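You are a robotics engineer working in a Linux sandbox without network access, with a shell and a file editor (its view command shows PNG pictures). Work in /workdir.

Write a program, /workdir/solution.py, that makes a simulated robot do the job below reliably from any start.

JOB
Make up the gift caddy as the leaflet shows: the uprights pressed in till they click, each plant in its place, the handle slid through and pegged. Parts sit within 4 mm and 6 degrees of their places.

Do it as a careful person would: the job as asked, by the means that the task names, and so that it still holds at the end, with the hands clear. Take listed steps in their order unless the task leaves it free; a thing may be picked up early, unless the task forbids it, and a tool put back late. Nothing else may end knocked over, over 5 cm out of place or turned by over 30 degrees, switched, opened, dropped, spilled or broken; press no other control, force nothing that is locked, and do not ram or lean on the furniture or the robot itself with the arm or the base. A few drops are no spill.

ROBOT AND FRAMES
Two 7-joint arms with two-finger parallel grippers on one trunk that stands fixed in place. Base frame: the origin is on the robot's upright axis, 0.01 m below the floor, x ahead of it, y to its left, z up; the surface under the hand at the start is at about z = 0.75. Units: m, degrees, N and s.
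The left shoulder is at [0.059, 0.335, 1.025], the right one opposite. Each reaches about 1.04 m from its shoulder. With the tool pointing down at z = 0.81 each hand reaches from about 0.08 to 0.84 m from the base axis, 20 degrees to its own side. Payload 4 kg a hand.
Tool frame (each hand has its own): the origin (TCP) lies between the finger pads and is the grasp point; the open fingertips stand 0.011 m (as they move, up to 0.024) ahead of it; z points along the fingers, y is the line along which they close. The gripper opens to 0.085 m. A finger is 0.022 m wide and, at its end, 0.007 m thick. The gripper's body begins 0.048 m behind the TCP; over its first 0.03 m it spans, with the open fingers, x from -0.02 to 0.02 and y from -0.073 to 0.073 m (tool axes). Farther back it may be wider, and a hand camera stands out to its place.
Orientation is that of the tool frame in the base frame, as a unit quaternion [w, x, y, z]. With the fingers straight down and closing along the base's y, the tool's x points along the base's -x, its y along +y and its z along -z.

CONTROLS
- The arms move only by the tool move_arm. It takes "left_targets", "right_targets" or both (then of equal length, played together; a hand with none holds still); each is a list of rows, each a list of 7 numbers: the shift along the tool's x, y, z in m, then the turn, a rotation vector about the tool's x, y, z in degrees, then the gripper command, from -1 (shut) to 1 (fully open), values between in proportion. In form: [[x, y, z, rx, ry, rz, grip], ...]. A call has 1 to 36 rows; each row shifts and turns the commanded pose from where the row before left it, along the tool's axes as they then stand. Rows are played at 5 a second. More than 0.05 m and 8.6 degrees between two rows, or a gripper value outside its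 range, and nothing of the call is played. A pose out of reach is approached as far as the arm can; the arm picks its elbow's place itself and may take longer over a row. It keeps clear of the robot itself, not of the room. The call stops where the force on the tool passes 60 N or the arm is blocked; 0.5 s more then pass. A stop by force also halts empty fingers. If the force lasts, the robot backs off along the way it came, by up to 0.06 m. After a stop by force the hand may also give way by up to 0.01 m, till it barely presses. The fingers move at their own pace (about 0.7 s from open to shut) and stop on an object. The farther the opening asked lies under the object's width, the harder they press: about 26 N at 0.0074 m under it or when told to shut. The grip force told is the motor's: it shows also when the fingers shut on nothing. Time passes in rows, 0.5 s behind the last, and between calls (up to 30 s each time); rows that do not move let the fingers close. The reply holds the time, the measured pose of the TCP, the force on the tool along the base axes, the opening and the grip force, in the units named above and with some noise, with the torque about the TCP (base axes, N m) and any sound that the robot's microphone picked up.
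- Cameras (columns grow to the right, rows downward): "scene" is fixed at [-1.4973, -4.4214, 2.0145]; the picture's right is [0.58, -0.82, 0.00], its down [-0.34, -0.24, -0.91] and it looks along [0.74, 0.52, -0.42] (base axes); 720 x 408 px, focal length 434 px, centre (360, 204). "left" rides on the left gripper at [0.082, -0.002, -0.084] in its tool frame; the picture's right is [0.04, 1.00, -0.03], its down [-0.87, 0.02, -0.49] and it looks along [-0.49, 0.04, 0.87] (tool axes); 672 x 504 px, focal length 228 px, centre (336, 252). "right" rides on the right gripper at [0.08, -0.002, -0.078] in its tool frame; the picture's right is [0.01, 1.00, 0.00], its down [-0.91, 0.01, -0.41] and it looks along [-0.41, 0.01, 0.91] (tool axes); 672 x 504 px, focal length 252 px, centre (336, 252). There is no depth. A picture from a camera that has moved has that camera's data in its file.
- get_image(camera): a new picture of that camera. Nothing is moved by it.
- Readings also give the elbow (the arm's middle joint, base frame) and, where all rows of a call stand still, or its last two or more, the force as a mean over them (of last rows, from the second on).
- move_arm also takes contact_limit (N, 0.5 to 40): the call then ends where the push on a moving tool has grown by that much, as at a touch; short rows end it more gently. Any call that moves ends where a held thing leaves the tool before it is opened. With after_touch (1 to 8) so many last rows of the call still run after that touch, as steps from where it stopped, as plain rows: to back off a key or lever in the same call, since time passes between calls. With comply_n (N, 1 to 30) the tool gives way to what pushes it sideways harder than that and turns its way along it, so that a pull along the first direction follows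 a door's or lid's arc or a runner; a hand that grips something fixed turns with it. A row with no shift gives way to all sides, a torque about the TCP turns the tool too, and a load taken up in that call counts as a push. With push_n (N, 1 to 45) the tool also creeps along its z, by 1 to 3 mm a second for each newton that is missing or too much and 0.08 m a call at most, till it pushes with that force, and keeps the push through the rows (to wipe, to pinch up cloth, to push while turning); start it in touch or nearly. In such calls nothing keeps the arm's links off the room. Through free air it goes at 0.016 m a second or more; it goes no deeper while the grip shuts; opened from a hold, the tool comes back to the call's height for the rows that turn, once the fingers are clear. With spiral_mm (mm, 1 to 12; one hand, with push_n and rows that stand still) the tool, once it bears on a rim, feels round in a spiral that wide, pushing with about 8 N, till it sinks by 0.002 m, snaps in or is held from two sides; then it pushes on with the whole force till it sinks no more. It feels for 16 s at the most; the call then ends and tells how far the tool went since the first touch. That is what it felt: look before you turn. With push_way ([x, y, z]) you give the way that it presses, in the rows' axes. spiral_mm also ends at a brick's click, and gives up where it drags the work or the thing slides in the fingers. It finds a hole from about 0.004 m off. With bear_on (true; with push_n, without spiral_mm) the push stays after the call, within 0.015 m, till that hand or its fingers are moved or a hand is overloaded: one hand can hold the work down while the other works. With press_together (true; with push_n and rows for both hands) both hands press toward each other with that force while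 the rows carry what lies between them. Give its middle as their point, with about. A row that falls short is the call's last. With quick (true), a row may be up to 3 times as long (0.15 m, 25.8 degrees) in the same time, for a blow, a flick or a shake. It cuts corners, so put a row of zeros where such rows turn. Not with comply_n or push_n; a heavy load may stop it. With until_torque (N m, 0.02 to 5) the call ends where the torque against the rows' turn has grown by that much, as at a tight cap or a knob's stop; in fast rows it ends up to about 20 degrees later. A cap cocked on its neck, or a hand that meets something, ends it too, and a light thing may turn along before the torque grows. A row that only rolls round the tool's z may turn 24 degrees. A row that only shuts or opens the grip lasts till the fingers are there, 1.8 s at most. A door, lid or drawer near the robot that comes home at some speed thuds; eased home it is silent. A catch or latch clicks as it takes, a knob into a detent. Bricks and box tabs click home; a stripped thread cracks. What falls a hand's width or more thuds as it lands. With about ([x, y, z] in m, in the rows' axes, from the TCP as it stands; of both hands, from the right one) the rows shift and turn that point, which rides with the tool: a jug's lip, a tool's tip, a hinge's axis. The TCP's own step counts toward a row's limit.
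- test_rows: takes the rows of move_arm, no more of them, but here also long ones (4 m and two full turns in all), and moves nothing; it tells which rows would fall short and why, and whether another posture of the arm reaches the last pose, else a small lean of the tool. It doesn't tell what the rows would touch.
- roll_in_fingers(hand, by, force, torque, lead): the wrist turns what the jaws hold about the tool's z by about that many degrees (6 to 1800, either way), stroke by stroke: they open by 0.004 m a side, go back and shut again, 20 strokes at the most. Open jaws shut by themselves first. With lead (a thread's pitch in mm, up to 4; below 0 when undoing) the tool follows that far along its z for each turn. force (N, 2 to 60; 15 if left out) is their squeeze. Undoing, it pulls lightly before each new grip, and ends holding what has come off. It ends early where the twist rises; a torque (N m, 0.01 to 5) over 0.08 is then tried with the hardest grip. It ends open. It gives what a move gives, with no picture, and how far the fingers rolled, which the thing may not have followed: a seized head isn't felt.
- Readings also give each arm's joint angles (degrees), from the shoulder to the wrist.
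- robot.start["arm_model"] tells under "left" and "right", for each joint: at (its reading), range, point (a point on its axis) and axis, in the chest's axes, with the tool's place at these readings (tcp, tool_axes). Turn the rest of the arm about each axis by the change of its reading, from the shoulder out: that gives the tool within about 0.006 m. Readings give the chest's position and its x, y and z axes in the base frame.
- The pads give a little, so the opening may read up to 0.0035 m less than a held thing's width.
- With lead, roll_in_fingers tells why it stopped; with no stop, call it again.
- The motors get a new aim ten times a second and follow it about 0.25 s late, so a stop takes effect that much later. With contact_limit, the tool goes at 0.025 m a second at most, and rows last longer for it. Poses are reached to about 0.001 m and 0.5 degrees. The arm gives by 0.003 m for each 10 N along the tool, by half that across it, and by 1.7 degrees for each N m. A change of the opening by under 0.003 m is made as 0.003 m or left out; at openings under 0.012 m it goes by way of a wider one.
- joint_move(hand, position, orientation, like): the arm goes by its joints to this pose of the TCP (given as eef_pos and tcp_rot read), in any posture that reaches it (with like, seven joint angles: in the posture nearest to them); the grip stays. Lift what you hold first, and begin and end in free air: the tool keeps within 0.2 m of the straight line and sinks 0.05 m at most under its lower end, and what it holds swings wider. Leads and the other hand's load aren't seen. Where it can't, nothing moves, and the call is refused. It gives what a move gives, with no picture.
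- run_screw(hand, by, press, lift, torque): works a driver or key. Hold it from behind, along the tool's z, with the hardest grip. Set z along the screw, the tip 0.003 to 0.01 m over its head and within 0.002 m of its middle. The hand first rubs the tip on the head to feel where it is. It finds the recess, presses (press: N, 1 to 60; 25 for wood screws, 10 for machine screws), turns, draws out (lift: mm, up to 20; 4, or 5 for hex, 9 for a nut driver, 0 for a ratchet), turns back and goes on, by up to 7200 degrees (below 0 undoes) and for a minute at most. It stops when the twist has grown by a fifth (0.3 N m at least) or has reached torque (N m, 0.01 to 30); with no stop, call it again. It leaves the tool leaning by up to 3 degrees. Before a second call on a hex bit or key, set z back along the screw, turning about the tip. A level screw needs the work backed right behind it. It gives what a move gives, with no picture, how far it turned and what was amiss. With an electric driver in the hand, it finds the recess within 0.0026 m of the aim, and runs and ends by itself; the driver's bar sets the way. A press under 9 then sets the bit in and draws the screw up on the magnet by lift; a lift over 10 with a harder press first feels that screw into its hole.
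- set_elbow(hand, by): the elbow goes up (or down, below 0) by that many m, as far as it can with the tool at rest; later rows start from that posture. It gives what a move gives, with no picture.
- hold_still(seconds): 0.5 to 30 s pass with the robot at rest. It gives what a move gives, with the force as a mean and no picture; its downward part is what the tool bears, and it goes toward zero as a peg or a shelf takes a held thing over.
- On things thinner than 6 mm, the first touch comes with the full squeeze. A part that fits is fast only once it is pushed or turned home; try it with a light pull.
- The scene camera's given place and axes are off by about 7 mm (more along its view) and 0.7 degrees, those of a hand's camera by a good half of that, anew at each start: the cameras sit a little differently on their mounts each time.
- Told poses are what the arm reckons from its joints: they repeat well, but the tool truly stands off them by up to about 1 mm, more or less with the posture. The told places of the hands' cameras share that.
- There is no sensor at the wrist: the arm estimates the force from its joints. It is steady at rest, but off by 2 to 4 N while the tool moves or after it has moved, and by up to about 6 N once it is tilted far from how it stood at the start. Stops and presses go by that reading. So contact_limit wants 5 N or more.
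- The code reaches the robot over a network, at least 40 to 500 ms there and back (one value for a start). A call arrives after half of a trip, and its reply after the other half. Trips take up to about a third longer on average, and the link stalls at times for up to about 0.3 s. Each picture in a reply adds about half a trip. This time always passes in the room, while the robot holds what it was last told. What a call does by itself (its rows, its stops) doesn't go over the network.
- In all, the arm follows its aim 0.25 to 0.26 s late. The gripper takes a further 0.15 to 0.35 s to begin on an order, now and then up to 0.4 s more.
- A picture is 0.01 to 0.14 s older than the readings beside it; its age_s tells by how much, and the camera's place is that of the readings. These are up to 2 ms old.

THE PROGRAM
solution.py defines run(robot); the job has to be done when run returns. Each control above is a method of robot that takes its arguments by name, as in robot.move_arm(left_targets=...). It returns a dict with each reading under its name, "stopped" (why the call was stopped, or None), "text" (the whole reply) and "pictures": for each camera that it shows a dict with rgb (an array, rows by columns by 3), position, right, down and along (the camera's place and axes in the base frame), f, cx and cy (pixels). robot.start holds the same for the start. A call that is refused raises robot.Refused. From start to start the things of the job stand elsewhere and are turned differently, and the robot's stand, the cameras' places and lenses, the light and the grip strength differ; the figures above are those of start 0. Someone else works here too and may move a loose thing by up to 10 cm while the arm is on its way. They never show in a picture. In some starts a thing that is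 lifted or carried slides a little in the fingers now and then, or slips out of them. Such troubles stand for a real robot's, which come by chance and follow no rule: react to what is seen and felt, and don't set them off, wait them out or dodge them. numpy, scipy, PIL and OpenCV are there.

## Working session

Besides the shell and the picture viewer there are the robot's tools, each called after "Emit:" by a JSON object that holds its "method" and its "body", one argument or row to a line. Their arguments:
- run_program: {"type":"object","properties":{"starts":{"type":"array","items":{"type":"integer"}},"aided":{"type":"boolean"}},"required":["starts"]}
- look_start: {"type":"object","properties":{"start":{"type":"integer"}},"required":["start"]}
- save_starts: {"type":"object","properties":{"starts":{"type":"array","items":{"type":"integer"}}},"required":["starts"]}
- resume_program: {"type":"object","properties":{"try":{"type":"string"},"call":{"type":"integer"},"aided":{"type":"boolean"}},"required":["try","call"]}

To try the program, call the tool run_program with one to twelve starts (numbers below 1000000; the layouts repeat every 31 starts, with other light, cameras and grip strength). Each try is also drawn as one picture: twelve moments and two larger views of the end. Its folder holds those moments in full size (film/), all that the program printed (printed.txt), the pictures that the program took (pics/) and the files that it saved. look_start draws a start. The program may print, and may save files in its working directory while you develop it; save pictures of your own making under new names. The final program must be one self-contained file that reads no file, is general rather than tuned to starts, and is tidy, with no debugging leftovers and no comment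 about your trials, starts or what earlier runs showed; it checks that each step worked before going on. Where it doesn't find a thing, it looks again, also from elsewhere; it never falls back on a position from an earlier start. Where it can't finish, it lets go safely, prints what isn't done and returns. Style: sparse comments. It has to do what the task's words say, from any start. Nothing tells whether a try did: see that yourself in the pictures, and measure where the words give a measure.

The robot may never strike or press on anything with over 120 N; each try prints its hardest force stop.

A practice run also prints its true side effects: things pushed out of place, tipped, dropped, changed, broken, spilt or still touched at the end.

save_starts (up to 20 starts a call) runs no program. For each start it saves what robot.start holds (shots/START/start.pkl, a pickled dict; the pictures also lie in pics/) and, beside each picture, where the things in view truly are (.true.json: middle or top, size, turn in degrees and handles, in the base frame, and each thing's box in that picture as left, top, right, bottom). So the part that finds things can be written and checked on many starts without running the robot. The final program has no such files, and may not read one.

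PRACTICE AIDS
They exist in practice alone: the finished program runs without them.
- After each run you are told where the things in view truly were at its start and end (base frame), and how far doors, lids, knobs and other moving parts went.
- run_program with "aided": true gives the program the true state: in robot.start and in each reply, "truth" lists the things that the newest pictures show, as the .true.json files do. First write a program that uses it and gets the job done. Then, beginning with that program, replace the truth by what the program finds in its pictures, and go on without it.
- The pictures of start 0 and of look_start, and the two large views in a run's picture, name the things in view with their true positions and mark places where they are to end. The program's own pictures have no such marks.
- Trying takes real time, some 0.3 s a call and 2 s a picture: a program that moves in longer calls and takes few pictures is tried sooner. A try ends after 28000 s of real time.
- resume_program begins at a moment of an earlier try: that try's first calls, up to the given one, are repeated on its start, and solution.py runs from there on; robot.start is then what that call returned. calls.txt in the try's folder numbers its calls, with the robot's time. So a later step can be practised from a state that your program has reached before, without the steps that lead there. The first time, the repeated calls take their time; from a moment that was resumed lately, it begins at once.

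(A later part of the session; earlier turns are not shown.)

View /tmp/m.png

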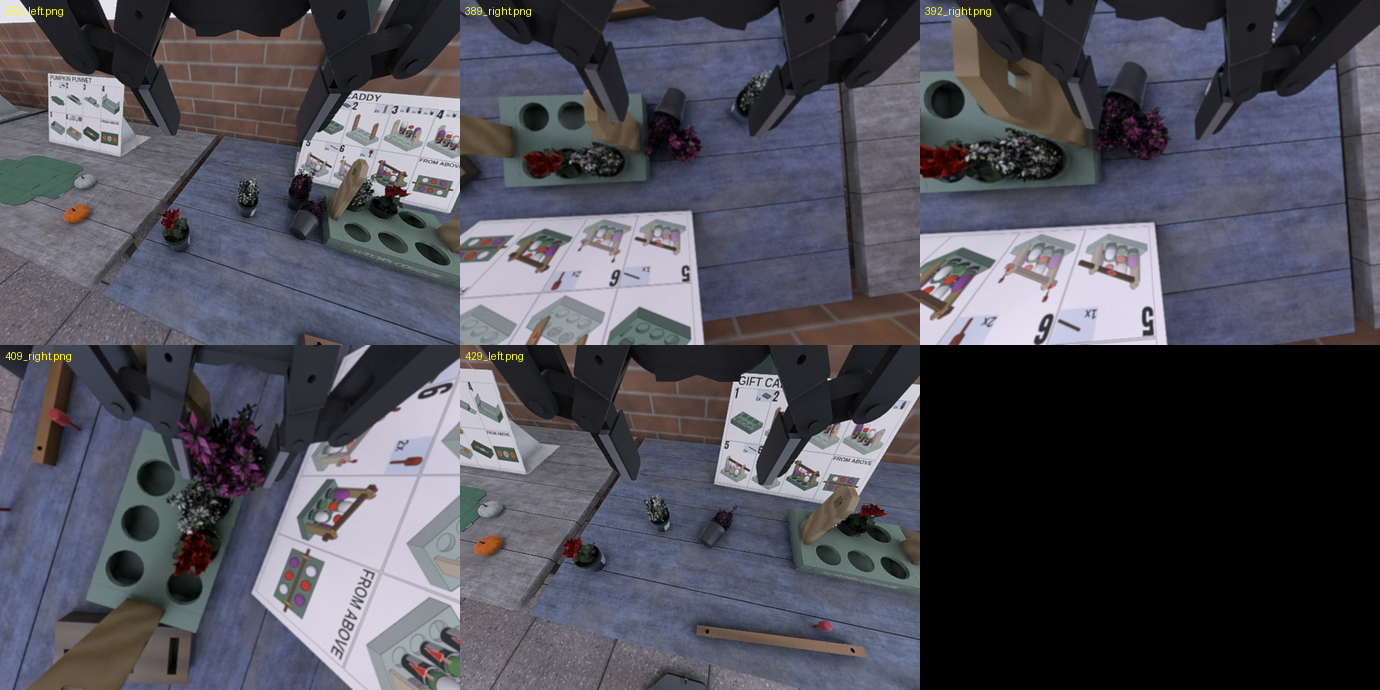

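```bash
cd /workdir; sed -n 400,424p runs/053_start212/calls.txt | tr '\n' ';'; echo; cat dev/p5_plan.py
```

```text
400 796.3 s move_arm;401 796.5 s get_image;402 799.6 s move_arm;403 801.3 s move_arm;404 802.6 s move_arm;405 803.7 s move_arm;406 804.8 s move_arm;407 807.8 s move_arm;408 809.7 s move_arm;409 811.1 s move_arm;410 813.0 s move_arm;411 814.5 s move_arm;412 814.7 s get_image;413 820.8 s joint_move;414 823.6 s joint_move;415 825.2 s joint_move;416 828.3 s joint_move;417 829.9 s move_arm;418 830.1 s get_image;419 831.7 s move_arm;420 832.6 s move_arm;421 832.8 s get_image;422 833.8 s move_arm;423 837.3 s move_arm;424 838.8 s move_arm;


# ---------------------------------------------------------------- planning

STAND = box((-0.25, -0.45, 0), (0.18, 0.45, 0.76)) + rod((-0.13, 0, 0.7), (-0.13, 0, 1.6), 0.06)
BEST_STANCE = 3.5
BAR_RUN = BAR_END + SLOT_X + 0.03


def spread(poses, points):
    return np.einsum("nij,kj->nki", poses[:, :3, :3], points) + poses[:, None, :3, 3]


def room(poses, balls, obstacles):
    """The clearance of balls that ride with the tool, for each pose."""
    return (obstacles.distance(spread(poses, balls[0])) - balls[1]).min(1)


def elbow_room(arm, joints, obstacles):
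    links, radii = arm.chain.balls(*arm.chain.forward(joints)[1:])
    return (obstacles.distance(links) - radii).min(-1)


def stances(arm, ways, opening, obstacles, count=100):
    """The best ways (rows of poses, the first in free air): their indices, the joints at their starts and their worth."""
    partner = arm.shoulder * (1, -1, 1)
    obstacles = obstacles + rod(partner - 0.3 * Z, partner + 0.35 * Z, 0.1)
    q, worth = arm.chain.styles(ways)
    able = np.flatnonzero(worth.max(1) > -np.inf)
    worth -= arm.shyness(ways[:, 0])[:, None]
    gap = np.min([room(poses, hand_balls(round(opening * 1000)), obstacles) for poses in ways[able, 1:].swapaxes(0, 1)], 0)
    worth[able] += np.where(gap > 0.001, 2 * np.minimum(gap / 0.007, 1) + 0.5 * np.minimum(gap / 0.02, 1), -np.inf)[:, None]
    way, style = np.unravel_index(np.argsort(-worth, axis=None)[:count], worth.shape)
    keep = (worth[way, style] > -np.inf) & (elbow_room(arm, q[way, style], obstacles).min(1) > 0.005)
    return way[keep], q[way, style][keep, 0], worth[way, style][keep]


def raised(poses, by):
    """Poses drawn out of the work: upward, or backward where one finger is lower than the other."""
    return shifted(poses, by * np.where(np.abs(poses[..., 2:3, 1]) < 0.2, Z, -poses[..., :3, 2]))


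def pick_opening(grip, scale):
    return min(grip.width * scale + (0.016 if grip.width > 0.04 else 0.024), OPEN)


def put_opening(grip, scale):
    return grip.width * scale + 0.009


class Errand:
    """A thing's way to a seat, or to a spot on the bench. `pick_turn` and `turn` choose among its like sides,
    `mouth` is the seat's depth and `short` how far from home the hand has to leave it."""

    def __init__(self, scene, thing, seat=None, spot=None):
        self.scene, self.thing, self.seat, self.spot = scene, thing, seat, spot
        shape = thing.shape
        self.sliding = bool(seat) and shape is BAR
        self.pick_lift = 0.11 if shape is UPRIGHT else 0.15
        self.lift = {UPRIGHT: 0.1, BAR: 0.04, PEG: 0.06}.get(shape, 0.15) if seat else 0.15
        self.mouth = {UPRIGHT: CADDY_TOP - SLOT_FLOOR, PEG: PIN}.get(shape, CADDY_TOP - POT_FLOOR) * thing.scale * bool(seat)
        self.plain = thing.pose[2, 2] > 0.99
        self.low = self.plain and shape in PLANTS and thing.pose[2, 3] < scene.table + 0.003
        self.worth = -np.inf
        self.arm = self.grip = self.pick_turn = self.pick_joints = self.turn = self.joints = self.short = None

    @property
    def place(self):
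        return self.scene.place(self.seat) if self.seat else self.spot

    @property
    def home(self):
        return self.place @ self.turn

    @property
    def height(self):
        return self.thing.pose[2, 3] - self.home[2, 3]

    def tool(self, up):
        return shifted(self.home, up * Z) @ inv(self.arm.hold)

    def picks(self, arm, grip, obstacles):
        thing = self.thing
        sides = thing.pose @ thing.shape.turns
        poses = sides @ grip.pose(thing.scale)
        ways = np.stack([raised(poses, self.pick_lift), raised(poses, 0.05), poses], 1)
        way, joints, worth = stances(arm, ways, pick_opening(grip, thing.scale), obstacles)
        glancing = (sides[way, 2, :3] @ grip.towards > -0.6) & (grip.past == 0)
        return way, joints, worth - 3 * np.abs(poses[way, 2, 1]) - 5 * glancing

    def puts(self, arm, tool, opening, obstacles):
        """Stances for setting the thing down with the tool at that pose in its frame, each with how far short it stops."""
        shape, s = self.thing.shape, self.thing.scale
        homes = self.place @ shape.turns
        out = -homes[:, :3, 0] if self.sliding else Z
        from_viewer = np.linalg.norm(spread(homes, [SLOT_X * X]) - arm.shoulder * (1, -1, 1), axis=2).max()
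        out_of_view = self.sliding * 10 * max(from_viewer - 0.85, 0)
        found = []
        for k, short in enumerate({UPRIGHT: (0,), BAR: (0, 0.038 * s), PEG: (0, 0.017 * s)}.get(shape, (0, 0.016)) if self.seat else (0,)):
            ends = shifted(homes @ tool, short * out)
            run = [shifted(homes @ tool, t * BAR_RUN * s * out) for t in (1, 0.7, 0.4)] if self.sliding else [shifted(ends, self.lift * Z)]
            way, joints, worth = stances(arm, np.stack(run + [raised(ends, self.lift / 2), ends], 1), opening, obstacles)
            found.append((way, joints, worth - k * (4 if shape is PEG else 0.8) - out_of_view, np.full(len(way), short)))
        return [np.concatenate(column) for column in zip(*found)]

    def pair(self, arm, grip, tool, picks, obstacles):
        """Keeps the best match of these pick stances with a put stance, if it beats the plan so far."""
        way, joints, worth = picks
        put_way, put_joints, put_worth, short = self.puts(arm, tool, put_opening(grip, self.thing.scale), obstacles)
        apart = np.abs(joints[:, None] - put_joints)
        total = worth[:, None] + put_worth - apart.max(2) / 400 - apart.sum(2) / 1200 - grip.cost
        total[(joints[:, None, [1, 5]] * put_joints[:, [1, 5]] < 0).any(2)] -= 3
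        if total.max(initial=-np.inf) > self.worth:
            i, j = np.unravel_index(total.argmax(), total.shape)
            turns = self.thing.shape.turns
            self.worth, self.arm, self.grip, self.pick_turn, self.pick_joints = total[i, j], arm, grip, turns[way[i]], joints[i]
            self.turn, self.joints, self.short = turns[put_way[j]], put_joints[j], short[j]

    def plan(self, arms):
        thing = self.thing
        obstacles = self.scene.obstacles(thing) + STAND
        for arm in arms:
            if arm.held is thing:
                self.plain = self.low = False
                self.pair(arm, arm.grasp, inv(arm.hold), ([0], arm.joints[None], np.full(1, 3.0)), obstacles)
                return self
        for grip, arm in itertools.product(thing.shape.grips, arms):
            if 2 * BEST_STANCE - grip.cost > self.worth:
                picks = self.picks(arm, grip, obstacles)
                if len(picks[0]):
                    self.pair(arm, grip, grip.pose(thing.scale), picks, obstacles)
        return self


class Stroke(Errand):
    """A further push of the handle once it is in the uprights."""
    GRIPS = bar_grips(-0.141, -0.085, -0.03, 0.03, 0.085, 0.141)

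    def plan(self, arms):
        bar, gap = self.thing, self.place[:3, 3] - self.thing.pose[:3, 3]
        forward = frame(R=turn(Z, 180 * (gap @ self.place[:3, 0] < 0)))
        bar.pose = bar.like(self.place @ forward)
        obstacles = self.scene.obstacles(bar) + STAND
        options = list(itertools.product(self.GRIPS, BAR.turns[::2], (1, 0.6, 0.3)))
        starts = np.array([bar.pose @ side @ grip.pose(bar.scale) for grip, side, _ in options])
        run = [shifted(starts, t * np.outer([part for *_, part in options], gap)) for t in np.linspace(0, 1, 8)]
        ways = np.stack([raised(starts, self.pick_lift), raised(starts, 0.05), *run, raised(run[-1], self.lift)], 1)
        for arm in arms:
            for way, joints, worth in zip(*stances(arm, ways, 0.04, obstacles, 2000)):
                grip, side, part = options[way]
                if worth - grip.cost + 5 * part > self.worth:
                    self.worth, self.arm, self.grip, self.pick_joints = worth - grip.cost + 5 * part, arm, grip, joints
                    self.pick_turn, self.turn, self.short = side, forward @ side, (1 - part) * dist(gap)
        return self


def best_order(scene, arms):
    """The seats whose turn it is, in the order that leaves the hands the most room."""
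    @lru_cache(None)
    def leeway(seat, filled):
        s, best = scene.scale, -np.inf
        obstacles = scene.obstacles() + STAND + scene.filling(filled)
        errand = Errand(scene, Thing(seat.shape, frame(), s), seat)
        for grip, arm in itertools.product(seat.shape.grips, arms):
            if BEST_STANCE - grip.cost > best:
                best = (errand.puts(arm, grip.pose(s), put_opening(grip, s), obstacles)[2] - grip.cost).max(initial=best)
        return round(best, 1)

    orders = itertools.permutations(sorted(scene.due, key=lambda seat: -scene.place(seat)[0, 3]))
    return max(orders, key=lambda seats: sorted(leeway(seat, frozenset(seats[:k])) for k, seat in enumerate(seats)))


def hemmed_in(scene, thing, arms):
    """Whether a loose thing would be hard to take once the caddy is full."""
    errand, obstacles = Errand(scene, thing), scene.obstacles(*scene.loose) + STAND + scene.filling(scene.seats)
    return not any((errand.picks(arm, grip, obstacles)[2] > 1).any() for grip, arm in itertools.product(thing.shape.grips, arms))


def relay(scene, thing, seats, arms, rng):
    """An errand to a bare spot, where possible one from which the thing can be taken to one of the seats."""
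    shape, fallback = thing.shape, None
    obstacles = solid_of(scene.things, thing) + scene.clutter + scene.leaflet.solid
    spots = scene.bare[np.argsort(np.linalg.norm(scene.bare - (*scene.caddy.pose[:2, 3] * (0.8, 0.5), scene.table), axis=1)
                                  + rng.uniform(0, 0.2, len(scene.bare)))]
    tries = 0
    for spot in spots:
        rest = shape.rests[tries // 20]
        moved = Thing(shape, frame(spot, turn(Z, rng.uniform(0, 360))) @ frame(rest[:3, 3] * thing.scale, rest[:3, :3]), thing.scale)
        points, radii = moved.solid.balls()
        if (obstacles.distance(points) - radii).min() > 0.025 and scene.caddy.solid.distance(points).min() > 0.05:
            first = Errand(scene, thing, spot=moved.pose).plan(arms)
            if not first.plain or thing.pose[2, 3] > scene.table + 0.015:
                fallback = max(first, fallback or first, key=lambda e: e.worth)
            if first.arm and all(Errand(scene, moved, seat).plan(arms).arm for seat in seats[:1]):
                return first
            tries += 1
            if tries == 30:
                break
    return fallback


def fingertips_at(point, pitches):
    """Poses all round in which the lowest of the shut fingertips is at the point."""
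    axes = [tool_down(yaw, pitch) for yaw in range(0, 360, 15) for pitch in pitches]
    return np.array([frame(point - R @ (np.clip(-R[2, 0] * 0.1, -0.011, 0.011), 0, fingertip(0)), R) for R in axes])


def press_stance(arms, top, obstacles):
    """The arm, pose and joints with which shut fingertips come down on a point."""
    poses, best = fingertips_at(top, leans(0, 12, 24, 36)), (-np.inf, None, None, None)
    for arm in arms:
        for way, joints, worth in zip(*stances(arm, np.stack([shifted(poses, 0.06 * Z), poses], 1), 0.0, obstacles, 2000)):
            worth -= angle(poses[way, :3, 2], -Z) / 30 + np.abs(joints - arm.joints).max() / 100
            best = max(best, (worth, arm, poses[way], joints), key=lambda option: option[0])
    return best[1:]


def sweep_stance(scene, thing, arms, rng):
    """The arm, poses and first joints with which shut fingertips push a thing to where it is easier to take."""
    points, radii = thing.solid.balls(0.006)
    others, obstacles = solid_of(scene.things, thing) + scene.clutter + scene.leaflet.solid, scene.obstacles(thing) + STAND
    pushes = np.array(spins(24))[:, None, :, 0] * np.linspace(0, 0.15, 16)[:, None]
    gaps, spots = (others.distance(points + pushes[:, :, None]) - radii).min(2), thing.middle + pushes
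    gains = 3 * np.minimum(gaps, 0.04) - np.linalg.norm(spots - spots.clip((0.5, -0.5, 0), (0.65, 0.25, 2)), axis=2)
    gains[~np.logical_and.accumulate(gaps > min(gaps[0, 0], 0) - 0.004, 1) | (spots[..., 0] < min(thing.middle[0], 0.45))] = -np.inf
    spot = np.r_[thing.middle[:2], points[:, 2].min() + min(0.3 * np.ptp(points[:, 2]), 0.015)]
    tips = fingertips_at(spot, leans(0, 15, 30, 45, 60))
    for k in np.argsort(rng.uniform(0, 0.03, 24) - gains.max(1)):
        push, aside = pushes[k, gains[k].argmax()], rng.choice(leans(0, 0.01), len(tips))
        if dist(push) > 0.025:
            starts, near = shifted(tips, np.outer(aside, np.cross(Z, unit(push)))), np.ones(len(tips), bool)
            while near.any():
                starts[near] = shifted(starts[near], -0.005 * unit(push))
                near[near] = np.minimum(*(room(shifted(starts[near], up * Z), hand_balls(0), thing.solid) for up in (0, 0.03))) < 0.004
            stops = (0, 0.1), (0, 0.05), (0, 0), (0.3, 0), (0.7, 0), (1, 0), (1, 0.1)
            ways = np.stack([shifted(starts, t * push + up * Z) for t, up in stops], 1)
            options = [(worth - 3 * tips[way, 2, 2] - 200 * abs(aside[way]), arm, ways[way], joints) for arm in arms
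                       for way, joints, worth in zip(*stances(arm, ways, 0.0, obstacles, 1000))]
            if options:
                return max(options, key=lambda option: option[0])[1:]
    return None, None, None


def vantages(arm, probes, wish, obstacles, cover):
    """Yields poses and joints, best first, from which the arm's camera sees the probes; `wish` rates directions."""
    sights = np.array([turn(Z, yaw) @ turn(Y, -rise)[:, 0] for rise in range(5, 86, 16)
                       for yaw in np.arange(0, 360, 20 / np.cos(np.radians(rise)))])
    target, least = probes.mean(0), 2.2 * np.linalg.norm(probes - probes.mean(0), axis=1).max()
    poses, bonus = [], []
    for sight, liking in zip(sights, wish(sights)):
        for reach in (0.14, 0.18, 0.23, 0.3, 0.4):
            eye = target + reach * sight
            if liking > -3 and reach > least and cover.hides(eye, probes).mean() < 0.3:
                axes = swing(Z, -sight) @ np.array(spins(10))
                poses += [frame(eye - R @ arm.mount[:3, 3], R) for R in axes]
                bonus += [liking - reach / 0.1 - 3 * cover.hides(eye, probes).mean()] * len(axes)
    poses = np.reshape(poses, (-1, 4, 4))
    ways = np.stack([shifted(poses, t * (Z - 0.5 * poses[:, :3, 2])) for t in (0, 0.07, 0.15)], 1)
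    q, worth = arm.chain.styles(ways)
    _, elbow, wrist = arm.chain.forward(q[:, :, 0])
    crowding = np.maximum(0.28 - arm.chain.side * elbow[..., 1], 0) + np.maximum(0.2 - wrist[..., 0] - arm.chain.side * wrist[..., 1], 0)
    worth += (bonus - arm.shyness(poses))[:, None] - np.abs(q[:, :, 0] - arm.joints).max(2) / 200 - crowding / 0.08
    given = []
    for k in np.argsort(-worth.max(1))[:(worth.max(1) > -np.inf).sum()]:
        joints = q[k, worth[k].argmax()]
        if all(np.abs(joints[0] - other).max() > 25 for other in given):
            if min(room(ways[k], hand_balls(85, 0.025), obstacles).min(), elbow_room(arm, joints, obstacles).min()) > 0.025:
                given.append(joints[0])
                yield poses[k], joints[0]


def route(chain, start, goal, balls, obstacles, loaded, rng, bench=None):
    """Postures between which the arm can swing in straight joint moves; the goal is the last.
    With `bench` (a Scene) the load is carried upright and as low over it as there is room for."""
    def survey(q):
        T, elbow, wrist = chain.forward(q)
        links, radii = chain.balls(elbow, wrist)
        points = spread(T, balls[0])
        gaps = obstacles.distance(np.concatenate([points, links], 1)) - np.r_[balls[1], radii]
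        return T, gaps.min(1), (points[..., 2] - balls[1]).min(1)

    both = np.array([start, goal])
    ends, end_gap, end_low = survey(both)
    lean = angle(ends[:, :3, 2], -Z).max() + (25 if loaded else 120)

    def fine(q):
        T, gap, low = survey(q)
        away = np.linalg.norm(T[:, None, :3, 3] - ends[:, :3, 3], axis=-1) + np.abs(q[:, None] - both).max(-1) / 1000
        need = np.minimum((np.minimum(end_gap, 0.009 if bench else 1) - 0.003 + 0.1 * away).min(1), 0.012 if bench else 0.025)
        return (gap > need) & (low > min(end_low.min() - 0.015, 0.96)) & (angle(T[:, :3, 2], -Z) < lean)

    def toll(a, b):
        """The cost of going between postures; 0 where joint_move wouldn't take the straight way."""
        T = chain.forward(a[..., None, :] + np.linspace(0, 1, 9)[:, None] * (b - a)[..., None, :])[0]
        p = T[..., :3, 3] - T[..., :1, :3, 3]
        line = unit(p[..., -1:, :])
        along = np.clip((p * line).sum(-1), 0, np.linalg.norm(p[..., -1:, :], axis=-1))
        bulge = np.linalg.norm(p - along[..., None] * line, axis=-1).max(-1)
        risk = (np.maximum(T[..., 2, 3] - ends[:, 2, 3].min(), 0) / 0.025 + angle(T[..., 2, :3], ends[1, 2, :3]) / 6).mean(-1)
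        cost = (np.linalg.norm(a - b, axis=-1) + 30) * (1 + risk * bool(bench))
        return cost * (bulge < 0.1) * (p[..., 2].min(-1) > np.minimum(p[..., -1, 2], 0) - 0.035)

    def passable(a, b):
        return fine(np.linspace(a, b, int(np.abs(a - b).max() / (1.5 if bench else 4)) + 4)).all()

    def like(q, poses):
        options = chain.inverse(poses[:, None], chain.STYLES)
        return options[np.arange(len(poses)), np.abs(options - q[..., None, :]).max(2).argmin(1)]

    def overhead(scatter):
        size = rng.uniform(0, 0.3, (2, 180, 1))
        by = size * (Z - ends[:, None, :3, 2] * rng.uniform(0, 1, (2, 180, 1)) + rng.normal(0, 0.15, (2, 180, 3)))
        near, far = (np.r_[[q] * 20, like(q, shifted(T, back))] for q, T, back in zip(both, ends, by))
        t = np.clip(rng.uniform(-0.25, 1.25, (200, 1)) + rng.normal(0, scatter / 120, (200, 7)), 0, 1)
        return rng.permutation(near + t * (far - near) + rng.normal(size=(200, 7)) * scatter * rng.uniform(0, 1, (200, 1)))

    def aside(scatter):
        levels = bench.table + np.array([0.03, 0.07, 0.16, 0.22])
        t, by = np.clip(rng.uniform(-0.25, 1.5, (200, 1)), 0, 1), rng.normal(0, 0.06 + scatter / 400, (200, 3))
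        by[:, 2] = rng.choice(levels[:2 + scatter // 15], 200)
        t[:8, 0], by[:8] = (0, 1) * 4, np.outer(np.repeat(levels, 2) + scatter / 2000, Z)
        q = start + t * (goal - start)
        T = chain.forward(q)[0]
        T[:, :3, :3], T[:, 2, 3] = turn(np.cross(T[:, :3, :3] @ ends[1, 2, :3], Z), 58) @ T[:, :3, :3], ends[1, 2, 3] - end_low[1]
        return like(q, shifted(T, by))[bench.over_bench(T[:, :3, 3] + by) | (by[:, 0] == 0)]

    if not bench and toll(start, goal) and passable(start, goal):
        return [goal]
    nodes, free, blocked = both, set(), set()
    for scatter in (4, 7, 10, 14, 20, 30) if bench else (4, 10, 20, 30):
        fresh = aside(scatter) if bench else overhead(scatter)
        fresh = fresh[chain.ease(fresh) > -0.1]
        nodes = np.r_[nodes, fresh[fine(fresh)][:90 if bench else 45]]
        spots = chain.forward(nodes)[0][:, :3, 3]
        cost = 1.0 * (np.linalg.norm(spots[:, None] - spots, axis=-1) < (0.17 if bench else 9))
        cost[cost > 0] = toll(*nodes[np.argwhere(cost).T])
        for hop in blocked:
            cost[hop] = cost[hop[::-1]] = 0
        for _ in range(400 if bench else 150):
            length, before = dijkstra(cost, indices=0, return_predecessors=True)
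            if np.isinf(length[1]):
                break
            path = [1]
            while path[0]:
                path.insert(0, before[path[0]])
            for hop in list(zip(path, path[1:]))[::-1]:
                if hop not in free and not passable(*nodes[list(hop)]):
                    blocked.add(hop)
                    cost[hop] = cost[hop[::-1]] = 0
                    cost[list(hop)] *= 1.03
                    break
                free.add(hop)
            else:
                return list(nodes[path[1:]])
    return None
```

```bash
cd /workdir; cat > dev/picmap.py <<'E'
import sys, glob, re
run=sys.argv[1]; lo,hi=int(sys.argv[2]),int(sys.argv[3])
P=sorted((p.split('/')[-1] for p in glob.glob(f'/workdir/runs/{run}/pics/*.png')),key=lambda p:int(p.split('_')[0]))[3:]
k=0
for l in open(f'/workdir/runs/{run}/calls.txt'):
    w=l.split(); s=f"{w[0]}:{w[1]} {w[3][:5]}"
    if 'get_image' in l: s+='='+P[k][:-4]; k+=1
    if lo<=int(w[0])<=hi: print(s,end=' | ')
print()
E
python dev/picmap.py 053_start212 410 470; cat dev/p3_arm.py; cat dev/debug.py | head -120
```

```text
410:813.0 move_ | 411:814.5 move_ | 412:814.7 get_i=459_right | 413:820.8 joint | 414:823.6 joint | 415:825.2 joint | 416:828.3 joint | 417:829.9 move_ | 418:830.1 get_i=465_right | 419:831.7 move_ | 420:832.6 move_ | 421:832.8 get_i=469_right | 422:833.8 move_ | 423:837.3 move_ | 424:838.8 move_ | 425:839.9 move_ | 426:841.0 move_ | 427:841.9 move_ | 428:843.0 move_ | 429:843.9 move_ | 430:845.4 move_ | 431:847.1 joint | 432:848.7 joint | 433:850.0 joint | 434:852.1 joint | 435:853.7 joint | 436:855.1 move_ | 437:857.1 move_ | 438:859.3 move_ | 439:864.8 joint | 440:867.6 joint | 441:869.5 move_ | 442:869.7 get_i=490_right | 443:872.1 joint | 444:873.0 move_ | 445:873.2 get_i=493_right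 | 446:877.8 joint | 447:882.4 joint | 448:885.1 joint | 449:886.0 move_ | 450:886.2 get_i=499_right | 451:891.0 joint | 452:891.8 move_ | 453:892.0 get_i=502_right | 454:895.1 joint | 455:896.7 move_ | 456:896.9 get_i=505_right | 457:902.7 joint | 458:903.7 move_ | 459:903.8 get_i=508_right | 460:907.3 joint | 461:908.1 move_ | 462:908.3 get_i=511_right | 463:910.0 joint | 464:914.8 joint | 465:917.8 joint | 466:918.7 move_ | 467:918.9 get_i=516_left | 468:924.3 joint | 469:925.2 move_ | 470:925.4 get_i=520_left | 


# ---------------------------------------------------------------- the arms

class Trouble(Exception):
    """A step didn't go as planned."""


class NoWay(Trouble):
    """No free way to a pose was found."""


def note(*words):
    pass


class Arm:
    """`hold` is the held thing's pose in the tool, `grasp` the Grip on it, `haven` the last pose in free air,
    `bound` where the hand was last sent and `mishaps` where it had been sent when things went wrong."""

    def __init__(self, rig, name):
        self.rig, self.name = rig, name
        start = rig.reply
        axes = np.array(start["chest axes"], float).T
        self.shoulder = np.array(start["chest position"]) + axes @ np.array([0.059, 0.333 * SIDE[name], 0.0])
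        self.chain = Chain(SIDE[name], self.shoulder)
        self.aim = self.pose
        self.opening = float(np.clip(self.width, 0, OPEN))
        self.lens = Lens()
        self.mounts, self.mishaps, self.bound = [], [], self.pose
        self.held = self.hold = self.grasp = self.haven = None
        self.held_width = 0.0

    def reading(self, key):
        return self.rig.reply[f"{self.name}_{key}"]

    @property
    def pose(self):
        w, x, y, z = self.reading("tcp_rot")
        return frame(self.reading("eef_pos"), Rotation.from_quat([x, y, z, w]).as_matrix())

    @property
    def width(self):
        return float(self.reading("grip_width"))

    @property
    def force(self):
        return np.array(self.reading("contact_force"), float)

    @property
    def told_mount(self):
        mounts = np.array(self.mounts)
        return frame(mounts[:, :3, 3].mean(0), Rotation.from_matrix(mounts[:, :3, :3]).mean().as_matrix())

    @property
    def mount(self):
        return self.told_mount @ self.lens.correction

    @property
    def joints(self):
        return np.array(self.reading("joint angles"), float)

    @property
    def squeeze(self):
        return float(self.reading("grip_force"))

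    @property
    def empty(self):
        return self.squeeze < 6 or self.width < 0.6 * self.held_width

    @property
    def slid(self):
        return abs(self.width - self.held_width)

    def shyness(self, poses):
        """The cost of trying again what has gone wrong before."""
        return sum((1.5 * np.exp(-(((poses - T) * (2, 2, 2, 25)) ** 2).sum((1, 2))) for T in self.mishaps), np.zeros(len(poses)))

    def solid(self):
        T, elbow = self.pose, np.array(self.reading("elbow"))
        wrist = carry(T, (0, 0, -WRIST_TO_TCP))
        return ((hand_solid(self.width) + HAND_FITTINGS).at(T) + rod(wrist, elbow, 0.056)
                + rod(elbow, self.shoulder, 0.056) + rod(self.shoulder, self.shoulder - 0.3 * Z, 0.056))

    def rows(self, poses):
        """The rows, in the controller's steps of 0.1 mm and 0.1 degrees, and the pose at which they end."""
        rows, last = [], self.aim
        for T in poses:
            step = inv(last) @ T
            shift, spin = step[:3, 3].round(4), rotvec(step[:3, :3]).round(1)
            rows.append([float(v) for v in (*shift, *spin, 2 * self.opening / OPEN - 1)])
            last = last @ frame(shift, turn(spin, 1))
        return rows, last

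    def play(self, poses, loaded=False, **options):
        """Runs through the poses; returns why it stopped early, or None."""
        for i in range(0, len(poses), 36):
            rows, end = self.rows(poses[i:i + 36])
            reply = self.rig.call("move_arm", **{f"{self.name}_targets": rows}, **options)
            short = next((f"{k}: {v}" for k, v in reply.items() if "out of reach" in k), None)
            why = reply["stopped"] or short
            off = inv(end) @ self.pose
            if why or (not loaded and (dist(off[:3, 3]) > 0.003 or dist(rotvec(off[:3, :3])) > 1.5)):
                self.aim = self.pose
            else:
                self.aim = end @ frame(off[:3, 3] * 0.2 * (not loaded), turn(rotvec(off[:3, :3]), 0.2 * (not loaded)))
            self.rig.mind_loads()
            if why:
                return why
        return None

    def line(self, goal, step=0.04, degrees=7.0, **options):
        return self.play(blend(self.aim, goal, step, degrees), **options)

    def shift(self, by, step=0.04, **options):
        return self.line(shifted(self.aim, by), step, **options)

    def close_in(self, goal, tip, way):
        """Comes up to a pose along `way` in stages, taking out the arm's sideways lag at `tip` (tool frame)."""
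        why = self.line(shifted(goal, -0.015 * way), 0.02, 4.0)
        for step in (0.006, 0.005, 0.004):
            lag = carry(self.pose, tip) - carry(goal, tip)
            why = why or self.shift(step * way - 0.6 * (lag - way * (lag @ way)), 0.003, loaded=True)
        note("poise", (carry(self.pose, tip) - carry(goal, tip)) * 1000)
        return why

    def feel(self, goal, step):
        """Goes towards a pose till it meets something; a stop after which nothing pushes back doesn't count."""
        way, before = unit(goal[:3, 3] - self.aim[:3, 3]), self.force
        for _ in range(3):
            why = self.shift(way * ((goal - self.aim)[:3, 3] @ way), step, contact_limit=7, loaded=True)
            note("feel", bool(why), (goal - self.pose)[:3, 3] @ way * 1000, self.force - before)
            if not why or (before - self.force) @ way > 3.5 or (goal - self.pose)[:3, 3] @ way < 0.007:
                return

    def take(self, thing):
        self.held, self.hold, self.held_width = thing, inv(self.pose) @ thing.pose, self.width

    def balls(self, slide):
        """The hand and its load, which may have slid down by so much."""
        hand = hand_balls(round(self.width * 1000), 0.025)
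        if not self.held:
            return hand
        points, radii = self.held.shape.solid.at(self.hold, self.held.scale).balls(0.025)
        drops = np.outer(sorted({0, slide}), self.pose[2, :3])
        return np.vstack([hand[0], *(points - drop for drop in drops)]), np.r_[hand[1], np.tile(radii, len(drops))]

    def rest(self, rows=1, **options):
        return self.play([self.aim] * rows, **options)

    def grip(self, opening, **options):
        self.opening = float(np.clip(opening, 0, OPEN))
        self.rest(2, **options)
        return self.width

    def snug(self):
        """Closes step by step till the pads hold, short of their full force."""
        while self.opening > 0.025 and (self.squeeze < 11 or self.width - self.opening < 0.0035):
            self.grip(self.opening - 0.0055 if self.squeeze < 11 else self.width - 0.0066)

    def let_go(self, opening):
        self.held = None
        self.grip(max(opening, self.width + 0.006), loaded=True)

    def swing_to(self, goal, joints):
        """Goes by the joints; returns why it didn't get there, or None."""
        x, y, z, w = Rotation.from_matrix(goal[:3, :3]).as_quat()
        try:
            reply = self.rig.call("joint_move", hand=self.name, position=[float(v) for v in goal[:3, 3]],
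                                  orientation=[float(v) for v in (w, x, y, z)], like=[float(v) for v in joints])
        except self.rig.robot.Refused as refusal:
            return f"refused: {refusal}"
        off = inv(goal) @ self.pose
        arrived = not reply["stopped"] and dist(off[:3, 3]) < 0.004 and dist(rotvec(off[:3, :3])) < 2
        self.aim = goal if arrived else self.pose
        self.rig.mind_loads()
        return reply["stopped"]

    def snap(self):
        picture = self.rig.call("get_image", camera=self.name)["pictures"][self.name]
        U, _, V = np.linalg.svd(np.c_[picture["right"], picture["down"], picture["along"]])
        told = frame(picture["position"], U @ V)
        self.mounts.append(inv(self.pose) @ told)
        tool = told @ inv(self.told_mount)
        blind = hand_solid(self.width).at(tool) + self.rig.arms[OTHER[self.name]].solid()
        return View(self.lens, picture, told, tool, blind)


class Rig:
    def __init__(self, robot):
        self.robot, self.reply = robot, dict(robot.start)
        self.heard, self.popped = [], False
        self.arms = {hand: Arm(self, hand) for hand in HANDS}

    @property
    def clicked(self):
        return any("snap" in sound or "click" in sound for sound in self.heard)

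    def call(self, control, **arguments):
        reply = getattr(self.robot, control)(**arguments)
        self.reply.update(reply)
        for arm in self.arms.values():
            if arm.held:
                arm.held.pose = arm.pose @ arm.hold
        self.heard += [str(reply["heard"])] if reply.get("heard") else []
        self.popped |= "pop" in str(reply.get("heard"))
        return reply

    def mind_loads(self):
        for arm in self.arms.values():
            if arm.held and arm.empty:
                thing, arm.held = arm.held, None
                arm.rest(4, loaded=True)
                if arm.empty:
                    raise Trouble(f"the {thing.shape.name} slipped out of the fingers")
                arm.held = thing


import pickle, time, traceback
_T0 = time.time()
_log = open("log.txt", "w", buffering=1)
_D = dict(rig=None, job=None, n=0, views=[], truth={})
_NAME = {'upright':'handle upright','handle':'handle bar','peg':'handle peg','caddy':'plant caddy','white heather':'mini heather','purple heather':'mini heather','red cyclamen':'mini cyclamen'}
def _f(w):
    if isinstance(w, np.ndarray): return '[' + ' '.join('%.1f' % v for v in w.ravel()) + ']'
    if isinstance(w, (float, np.floating)): return '%.4g' % w
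    if isinstance(w, Errand): return '%s %s %s w%.0f lean %d short %.0f worth %.1f' % (w.arm.name, w.thing.shape.name, _f(w.thing.pose[:2, 3] * 1000), w.grip.width * 1000, angle(w.grip.axes[:, 2], w.grip.towards), w.short * 1000, w.worth)
    if isinstance(w, Exception): return 'EXC ' + traceback.format_exc()
    if isinstance(w, Seat): return 'seat ' + _f(w.at * 1000)
    return str(w)
def _err(th):
    P = th.solid.balls()[0]; L = th.shape.solid.balls()[0]; c = th.point(*(L.min(0) + L.max(0)) / 2)
    T = [t for t in _D['rig'].reply.get('truth') or [] if t['name'] == _NAME.get(th.shape.name) and 'centre' in t]
    if not T: return ''
    t = min(T, key=lambda t: dist(t['centre'], c))
    return 'err %s tilt %s' % (_f((c - t['centre']) * 1000), t.get('tilt'))
def note(*w):
    if isinstance(w[0], (bool, np.bool_)):
        if not w[0]: return
        w = w[1:]
    if len(w) == 4 and isinstance(w[1], Thing):
        th, b = w[1], w[3]
        w = (w[0], th.shape.name, 'q%.2f' % w[2], 'd', (th.pose - b)[:3, 3] * 1000, rotvec(th.pose[:3, :3] @ b[:3, :3].T), _err(th))
    print('%d %.0f' % (_D['n'], _D['rig'].reply['time_s']), *map(_f, w), file=_log)
_call = Rig.call
def _c(self, control, **a):
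    _D['rig'] = self; _D['n'] += 1
    if _D['n'] > 1200 or time.time() - _T0 > 2700: raise KeyboardInterrupt
    r = _call(self, control, **a)
    if (r.get('stopped') and 'as much as was asked' not in r['stopped']) or r.get('heard'): note(' *', control, str(r.get('stopped'))[:90], r.get('heard'), [(round(x.width*1000,1), x.squeeze) for x in self.arms.values() if x.width<0.08])
    return r
Rig.call = _c
_snap = Arm.snap
def _s(self):
    v = _snap(self); job = _D['job']; S = job.scene
    things = [(t.shape.name, t.pose, t.scale) for t in ([S.caddy, S.leaflet, *S.loose] if S.caddy else []) if t]
    _D['views'].append(dict(n=_D['n'], hand=self.name, png=cv2.imencode('.png', v.rgb)[1], f=v.f, centre=v.centre + 0.5, told=v.told, tool=v.tool, blind=list(vars(v.blind).values()),
        lens=(self.lens.correction, self.lens.cast), things=things, seats=[(s.part and s.part.pose, s.done) for s in S.seats], table=S.table, scale=S.scale, truth=self.rig.reply.get('truth'),
        held={a.name: S.things.index(a.held) for a in job.arms if a.held and a.held in S.things}, clutter=list(vars(S.clutter).values()), lenses={a.name:(a.lens.correction,a.lens.cast) for a in job.arms}, pose=self.pose, width=self.width))
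    return v
Arm.snap = _s
_init = Job.__init__
def _i(self, robot):
    _D['job'] = self; _init(self, robot); _D['rig'] = self.rig
Job.__init__ = _i
_must = Trouble.__init__
def _t(self, *a):
    _must(self, *a); note('TROUBLE', *a)
Trouble.__init__ = _t
_run = run
def run(robot):
    t0 = time.process_time()
    try: _run(robot)
    except BaseException: traceback.print_exc(file=_log); print(traceback.format_exc()[-300:])
    note('END cpu', time.process_time() - t0, ''.join('0?1'[bool(s.part)+bool(s.done)] for s in _D['job'].scene.seats))
    pickle.dump(_D['views'], open('views.pkl', 'wb'))

_watch = Job.watch
def _w(self, arm, probes, *a):
    v = _watch(self, arm, probes, *a); note('watch', arm.name, (v.eye - probes.mean(0)) * 1000); return v
Job.watch = _w

_adv = Job.advance
def _a(self):
    pickle.dump(_D['views'], open('views.pkl', 'wb')) if _D['n'] % 7 == 0 else None
    _adv(self)
Job.advance = _a
TIME_LIMIT, STALLS = 2300, 6
#Arm.grip = _g
```

```bash
cd /workdir; grep -c get_image runs/053_start212/calls.txt; ls runs/053_start212/pics/*.png | sed 's/.*\///;s/.png//;s/_right/r/;s/_left/l/' | sort -n | head -100 | tr '\n' ' '; echo; grep get_image runs/053_start212/calls.txt | awk '{print $1}' | head -97 | tr '\n' ' '
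```

```text
229
000_scene 000l 000r 008r 012r 016r 020r 023r 027r 031r 036l 040l 044l 048l 052l 056l 063r 066r 076r 078r 082l 086r 087l 099r 105r 113r 116r 120r 133r 136r 140r 143r 146r 150r 153r 158l 161l 165l 168l 171l 175l 181r 184r 194r 200l 204r 205l 216r 224r 232r 237r 240r 259r 262r 267l 271l 283r 288r 291r 306r 317r 320r 323r 343r 346r 349r 352r 356r 359r 362r 366l 369l 373l 376l 379l 382l 389r 392r 409r 416l 419l 422l 425l 429l 432l 438r 443l 448l 459r 465r 469r 490r 493r 499r 502r 505r 508r 511r 516l 520l 
7 10 13 16 19 22 25 29 32 35 38 41 44 49 52 60 62 65 69 70 80 85 92 95 98 109 112 115 118 121 124 127 131 134 137 140 143 146 151 154 163 168 172 173 183 190 198 202 205 223 226 230 234 245 250 253 267 277 280 283 302 305 308 311 314 317 320 324 327 330 333 336 339 345 348 364 371 374 377 380 383 386 392 397 401 412 418 421 442 445 450 453 456 459 462 467 470 
```

```bash
cd /workdir; cat dev/x_peek.py; cat > dev/x_peek2.py <<'E'
def run(robot):
    s = robot.start
    print({k: s[k] for k in s if k.startswith('right_') or k in ('stopped', 'heard', 'time_s')})
    robot.get_image(camera='right')
E
cp dev/x_peek2.py solution.py
```

```text
def run(robot):
    s=robot.start
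    print([s[h+k] for h in ('left','right') for k in ('_joint angles','_eef_pos','_grip_width')])
    for c in ('scene','left'):
        print([t['centre'] for t in robot.get_image(camera=c).get('truth',[]) if 'caddy' in t['name']])
```

Emit:
{"method": "resume_program", "body": {
  "try": "053_start212",
  "call": 360,
  "aided": true
}}

```text
start 212: the program ran to its end; ended at 706 s after 1 calls; force stops 0; side effects: caddy plant5 is still touched; caddy end0 is still touched; picture: runs/054_start212/film.png
truly, at the start (base frame, m): plant caddy middle [0.669, -0.233, 0.761], turned -96.0 degrees; mini heather middle [0.57, 0.067, 0.81], turned 70.0 degrees; mini cyclamen middle [0.487, -0.12, 0.8], turned -22.0 degrees; mini heather middle [0.654, 0.098, 0.807], turned -28.0 degrees; mini heather middle [0.646, 0.226, 0.807], turned 4.0 degrees; mini cyclamen middle [0.522, 0.233, 0.8], turned 23.0 degrees; mini heather middle [0.715, -0.036, 0.81], turned 135.0 degrees; handle peg middle [0.387, -0.419, 0.763], turned 166.0 degrees; handle peg middle [0.461, -0.269, 0.763], turned -38.0 degrees; handle bar middle [0.425, -0.184, 0.751], turned -88.0 degrees; handle upright middle [0.697, -0.497, 0.839], turned 30.0 degrees; handle upright middle [0.64, -0.529, 0.839], turned 30.0 degrees; parts holder middle [0.632, -0.534, 0.754], turned -150.0 degrees
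truly, at the end (base frame, m): plant caddy middle [0.688, -0.348, 0.761], turned -108.0 degrees; mini heather middle [0.665, -0.065, 0.77], turned 60.0 degrees; mini cyclamen middle [0.729, -0.36, 0.806], turned -86.0 degrees; mini heather middle [0.654, 0.098, 0.807], turned -28.0 degrees; mini heather middle [0.749, -0.296, 0.813], turned -1.0 degrees; mini cyclamen middle [0.522, 0.233, 0.8], turned 23.0 degrees; mini heather middle [0.787, -0.185, 0.841], turned 135.0 degrees; handle peg middle [0.387, -0.419, 0.763], turned 166.0 degrees; handle peg middle [0.461, -0.269, 0.763], turned -38.0 degrees; handle bar middle [0.425, -0.184, 0.751], turned -88.0 degrees; handle upright middle [0.722, -0.241, 0.841], turned 72.0 degrees; handle upright middle [0.653, -0.455, 0.841], turned -107.0 degrees; leaflet middle [0.915, -0.264, 0.875], turned -97.0 degrees; parts holder middle [0.625, -0.562, 0.754], turned -160.0 degrees; card punnet right front ear middle [0.531, 0.763, 0.743], turned to 0.0 degrees (shut 90.0, open 0.0)
truly, parts that move: card punnet right inner wall turns from 90 (shut) to 0 (open) degrees: -0 at the start, -0 to -0 on the way, -0 at the end; card punnet right front ear turns from 90 (shut) to 0 (open) degrees: 0 at the start, 0 to 0 on the way, 0 at the end; card punnet right wall top turns from 90 (shut) to 0 (open) degrees: -0 at the start, -0 to -0 on the way, -0 at the end
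{'stopped': None, 'time_s': 705.3, 'right_eef_pos': [0.7879, -0.185, 0.8705], 'right_tcp_rot': [0.031, 0.969, -0.129, 0.206], 'right_contact_force': [0.3, 3.8, -1.0], 'right_wrist_torque': [-0.23, 0.12, -0.09], 'right_grip_width': 0.05, 'right_grip_force': 17.9, 'right_joint angles': [12.0, 54.8, -10.5, 57.7, 28.2, 50.3, -46.6], 'right_elbow': [0.3971, -0.264, 1.2681]}
```

Emit:
{"method": "resume_program", "body": {
  "try": "053_start212",
  "call": 359,
  "aided": true
}}

```text
start 212: the program ran to its end; ended at 705 s after 1 calls; force stops 0; side effects: caddy plant5 is still touched; caddy end0 is still touched; picture: runs/055_start212/film.png
truly, at the start (base frame, m): plant caddy middle [0.669, -0.233, 0.761], turned -96.0 degrees; mini heather middle [0.57, 0.067, 0.81], turned 70.0 degrees; mini cyclamen middle [0.487, -0.12, 0.8], turned -22.0 degrees; mini heather middle [0.654, 0.098, 0.807], turned -28.0 degrees; mini heather middle [0.646, 0.226, 0.807], turned 4.0 degrees; mini cyclamen middle [0.522, 0.233, 0.8], turned 23.0 degrees; mini heather middle [0.715, -0.036, 0.81], turned 135.0 degrees; handle peg middle [0.387, -0.419, 0.763], turned 166.0 degrees; handle peg middle [0.461, -0.269, 0.763], turned -38.0 degrees; handle bar middle [0.425, -0.184, 0.751], turned -88.0 degrees; handle upright middle [0.697, -0.497, 0.839], turned 30.0 degrees; handle upright middle [0.64, -0.529, 0.839], turned 30.0 degrees; parts holder middle [0.632, -0.534, 0.754], turned -150.0 degrees
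truly, at the end (base frame, m): plant caddy middle [0.689, -0.282, 0.761], turned -106.0 degrees; mini heather middle [0.665, -0.065, 0.77], turned 60.0 degrees; mini cyclamen middle [0.731, -0.292, 0.806], turned -83.0 degrees; mini heather middle [0.654, 0.098, 0.807], turned -28.0 degrees; mini heather middle [0.748, -0.227, 0.813], turned 1.0 degrees; mini cyclamen middle [0.522, 0.233, 0.8], turned 23.0 degrees; mini heather middle [0.784, -0.117, 0.841], turned 135.0 degrees; handle peg middle [0.387, -0.419, 0.763], turned 166.0 degrees; handle peg middle [0.461, -0.269, 0.763], turned -38.0 degrees; handle bar middle [0.425, -0.184, 0.751], turned -88.0 degrees; handle upright middle [0.719, -0.174, 0.841], turned 74.0 degrees; handle upright middle [0.659, -0.39, 0.841], turned -105.0 degrees; leaflet middle [0.915, -0.264, 0.875], turned -97.0 degrees; card punnet right front ear middle [0.531, 0.763, 0.743], turned to 0.0 degrees (shut 90.0, open 0.0)
truly, parts that move: card punnet right inner wall turns from 90 (shut) to 0 (open) degrees: -0 at the start, -0 to -0 on the way, -0 at the end; card punnet right front ear turns from 90 (shut) to 0 (open) degrees: 0 at the start, 0 to 0 on the way, 0 at the end; card punnet right wall top turns from 90 (shut) to 0 (open) degrees: -0 at the start, -0 to -0 on the way, -0 at the end
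{'stopped': None, 'time_s': 704.2, 'right_eef_pos': [0.7848, -0.1173, 0.8703], 'right_tcp_rot': [0.031, 0.969, -0.131, 0.207], 'right_contact_force': [-1.7, 3.8, -0.2], 'right_wrist_torque': [-0.32, -0.12, -0.23], 'right_grip_width': 0.05, 'right_grip_force': 17.9, 'right_joint angles': [18.5, 57.8, -10.0, 51.0, 28.8, 55.3, -51.1], 'right_elbow': [0.3991, -0.222, 1.2501]}
```

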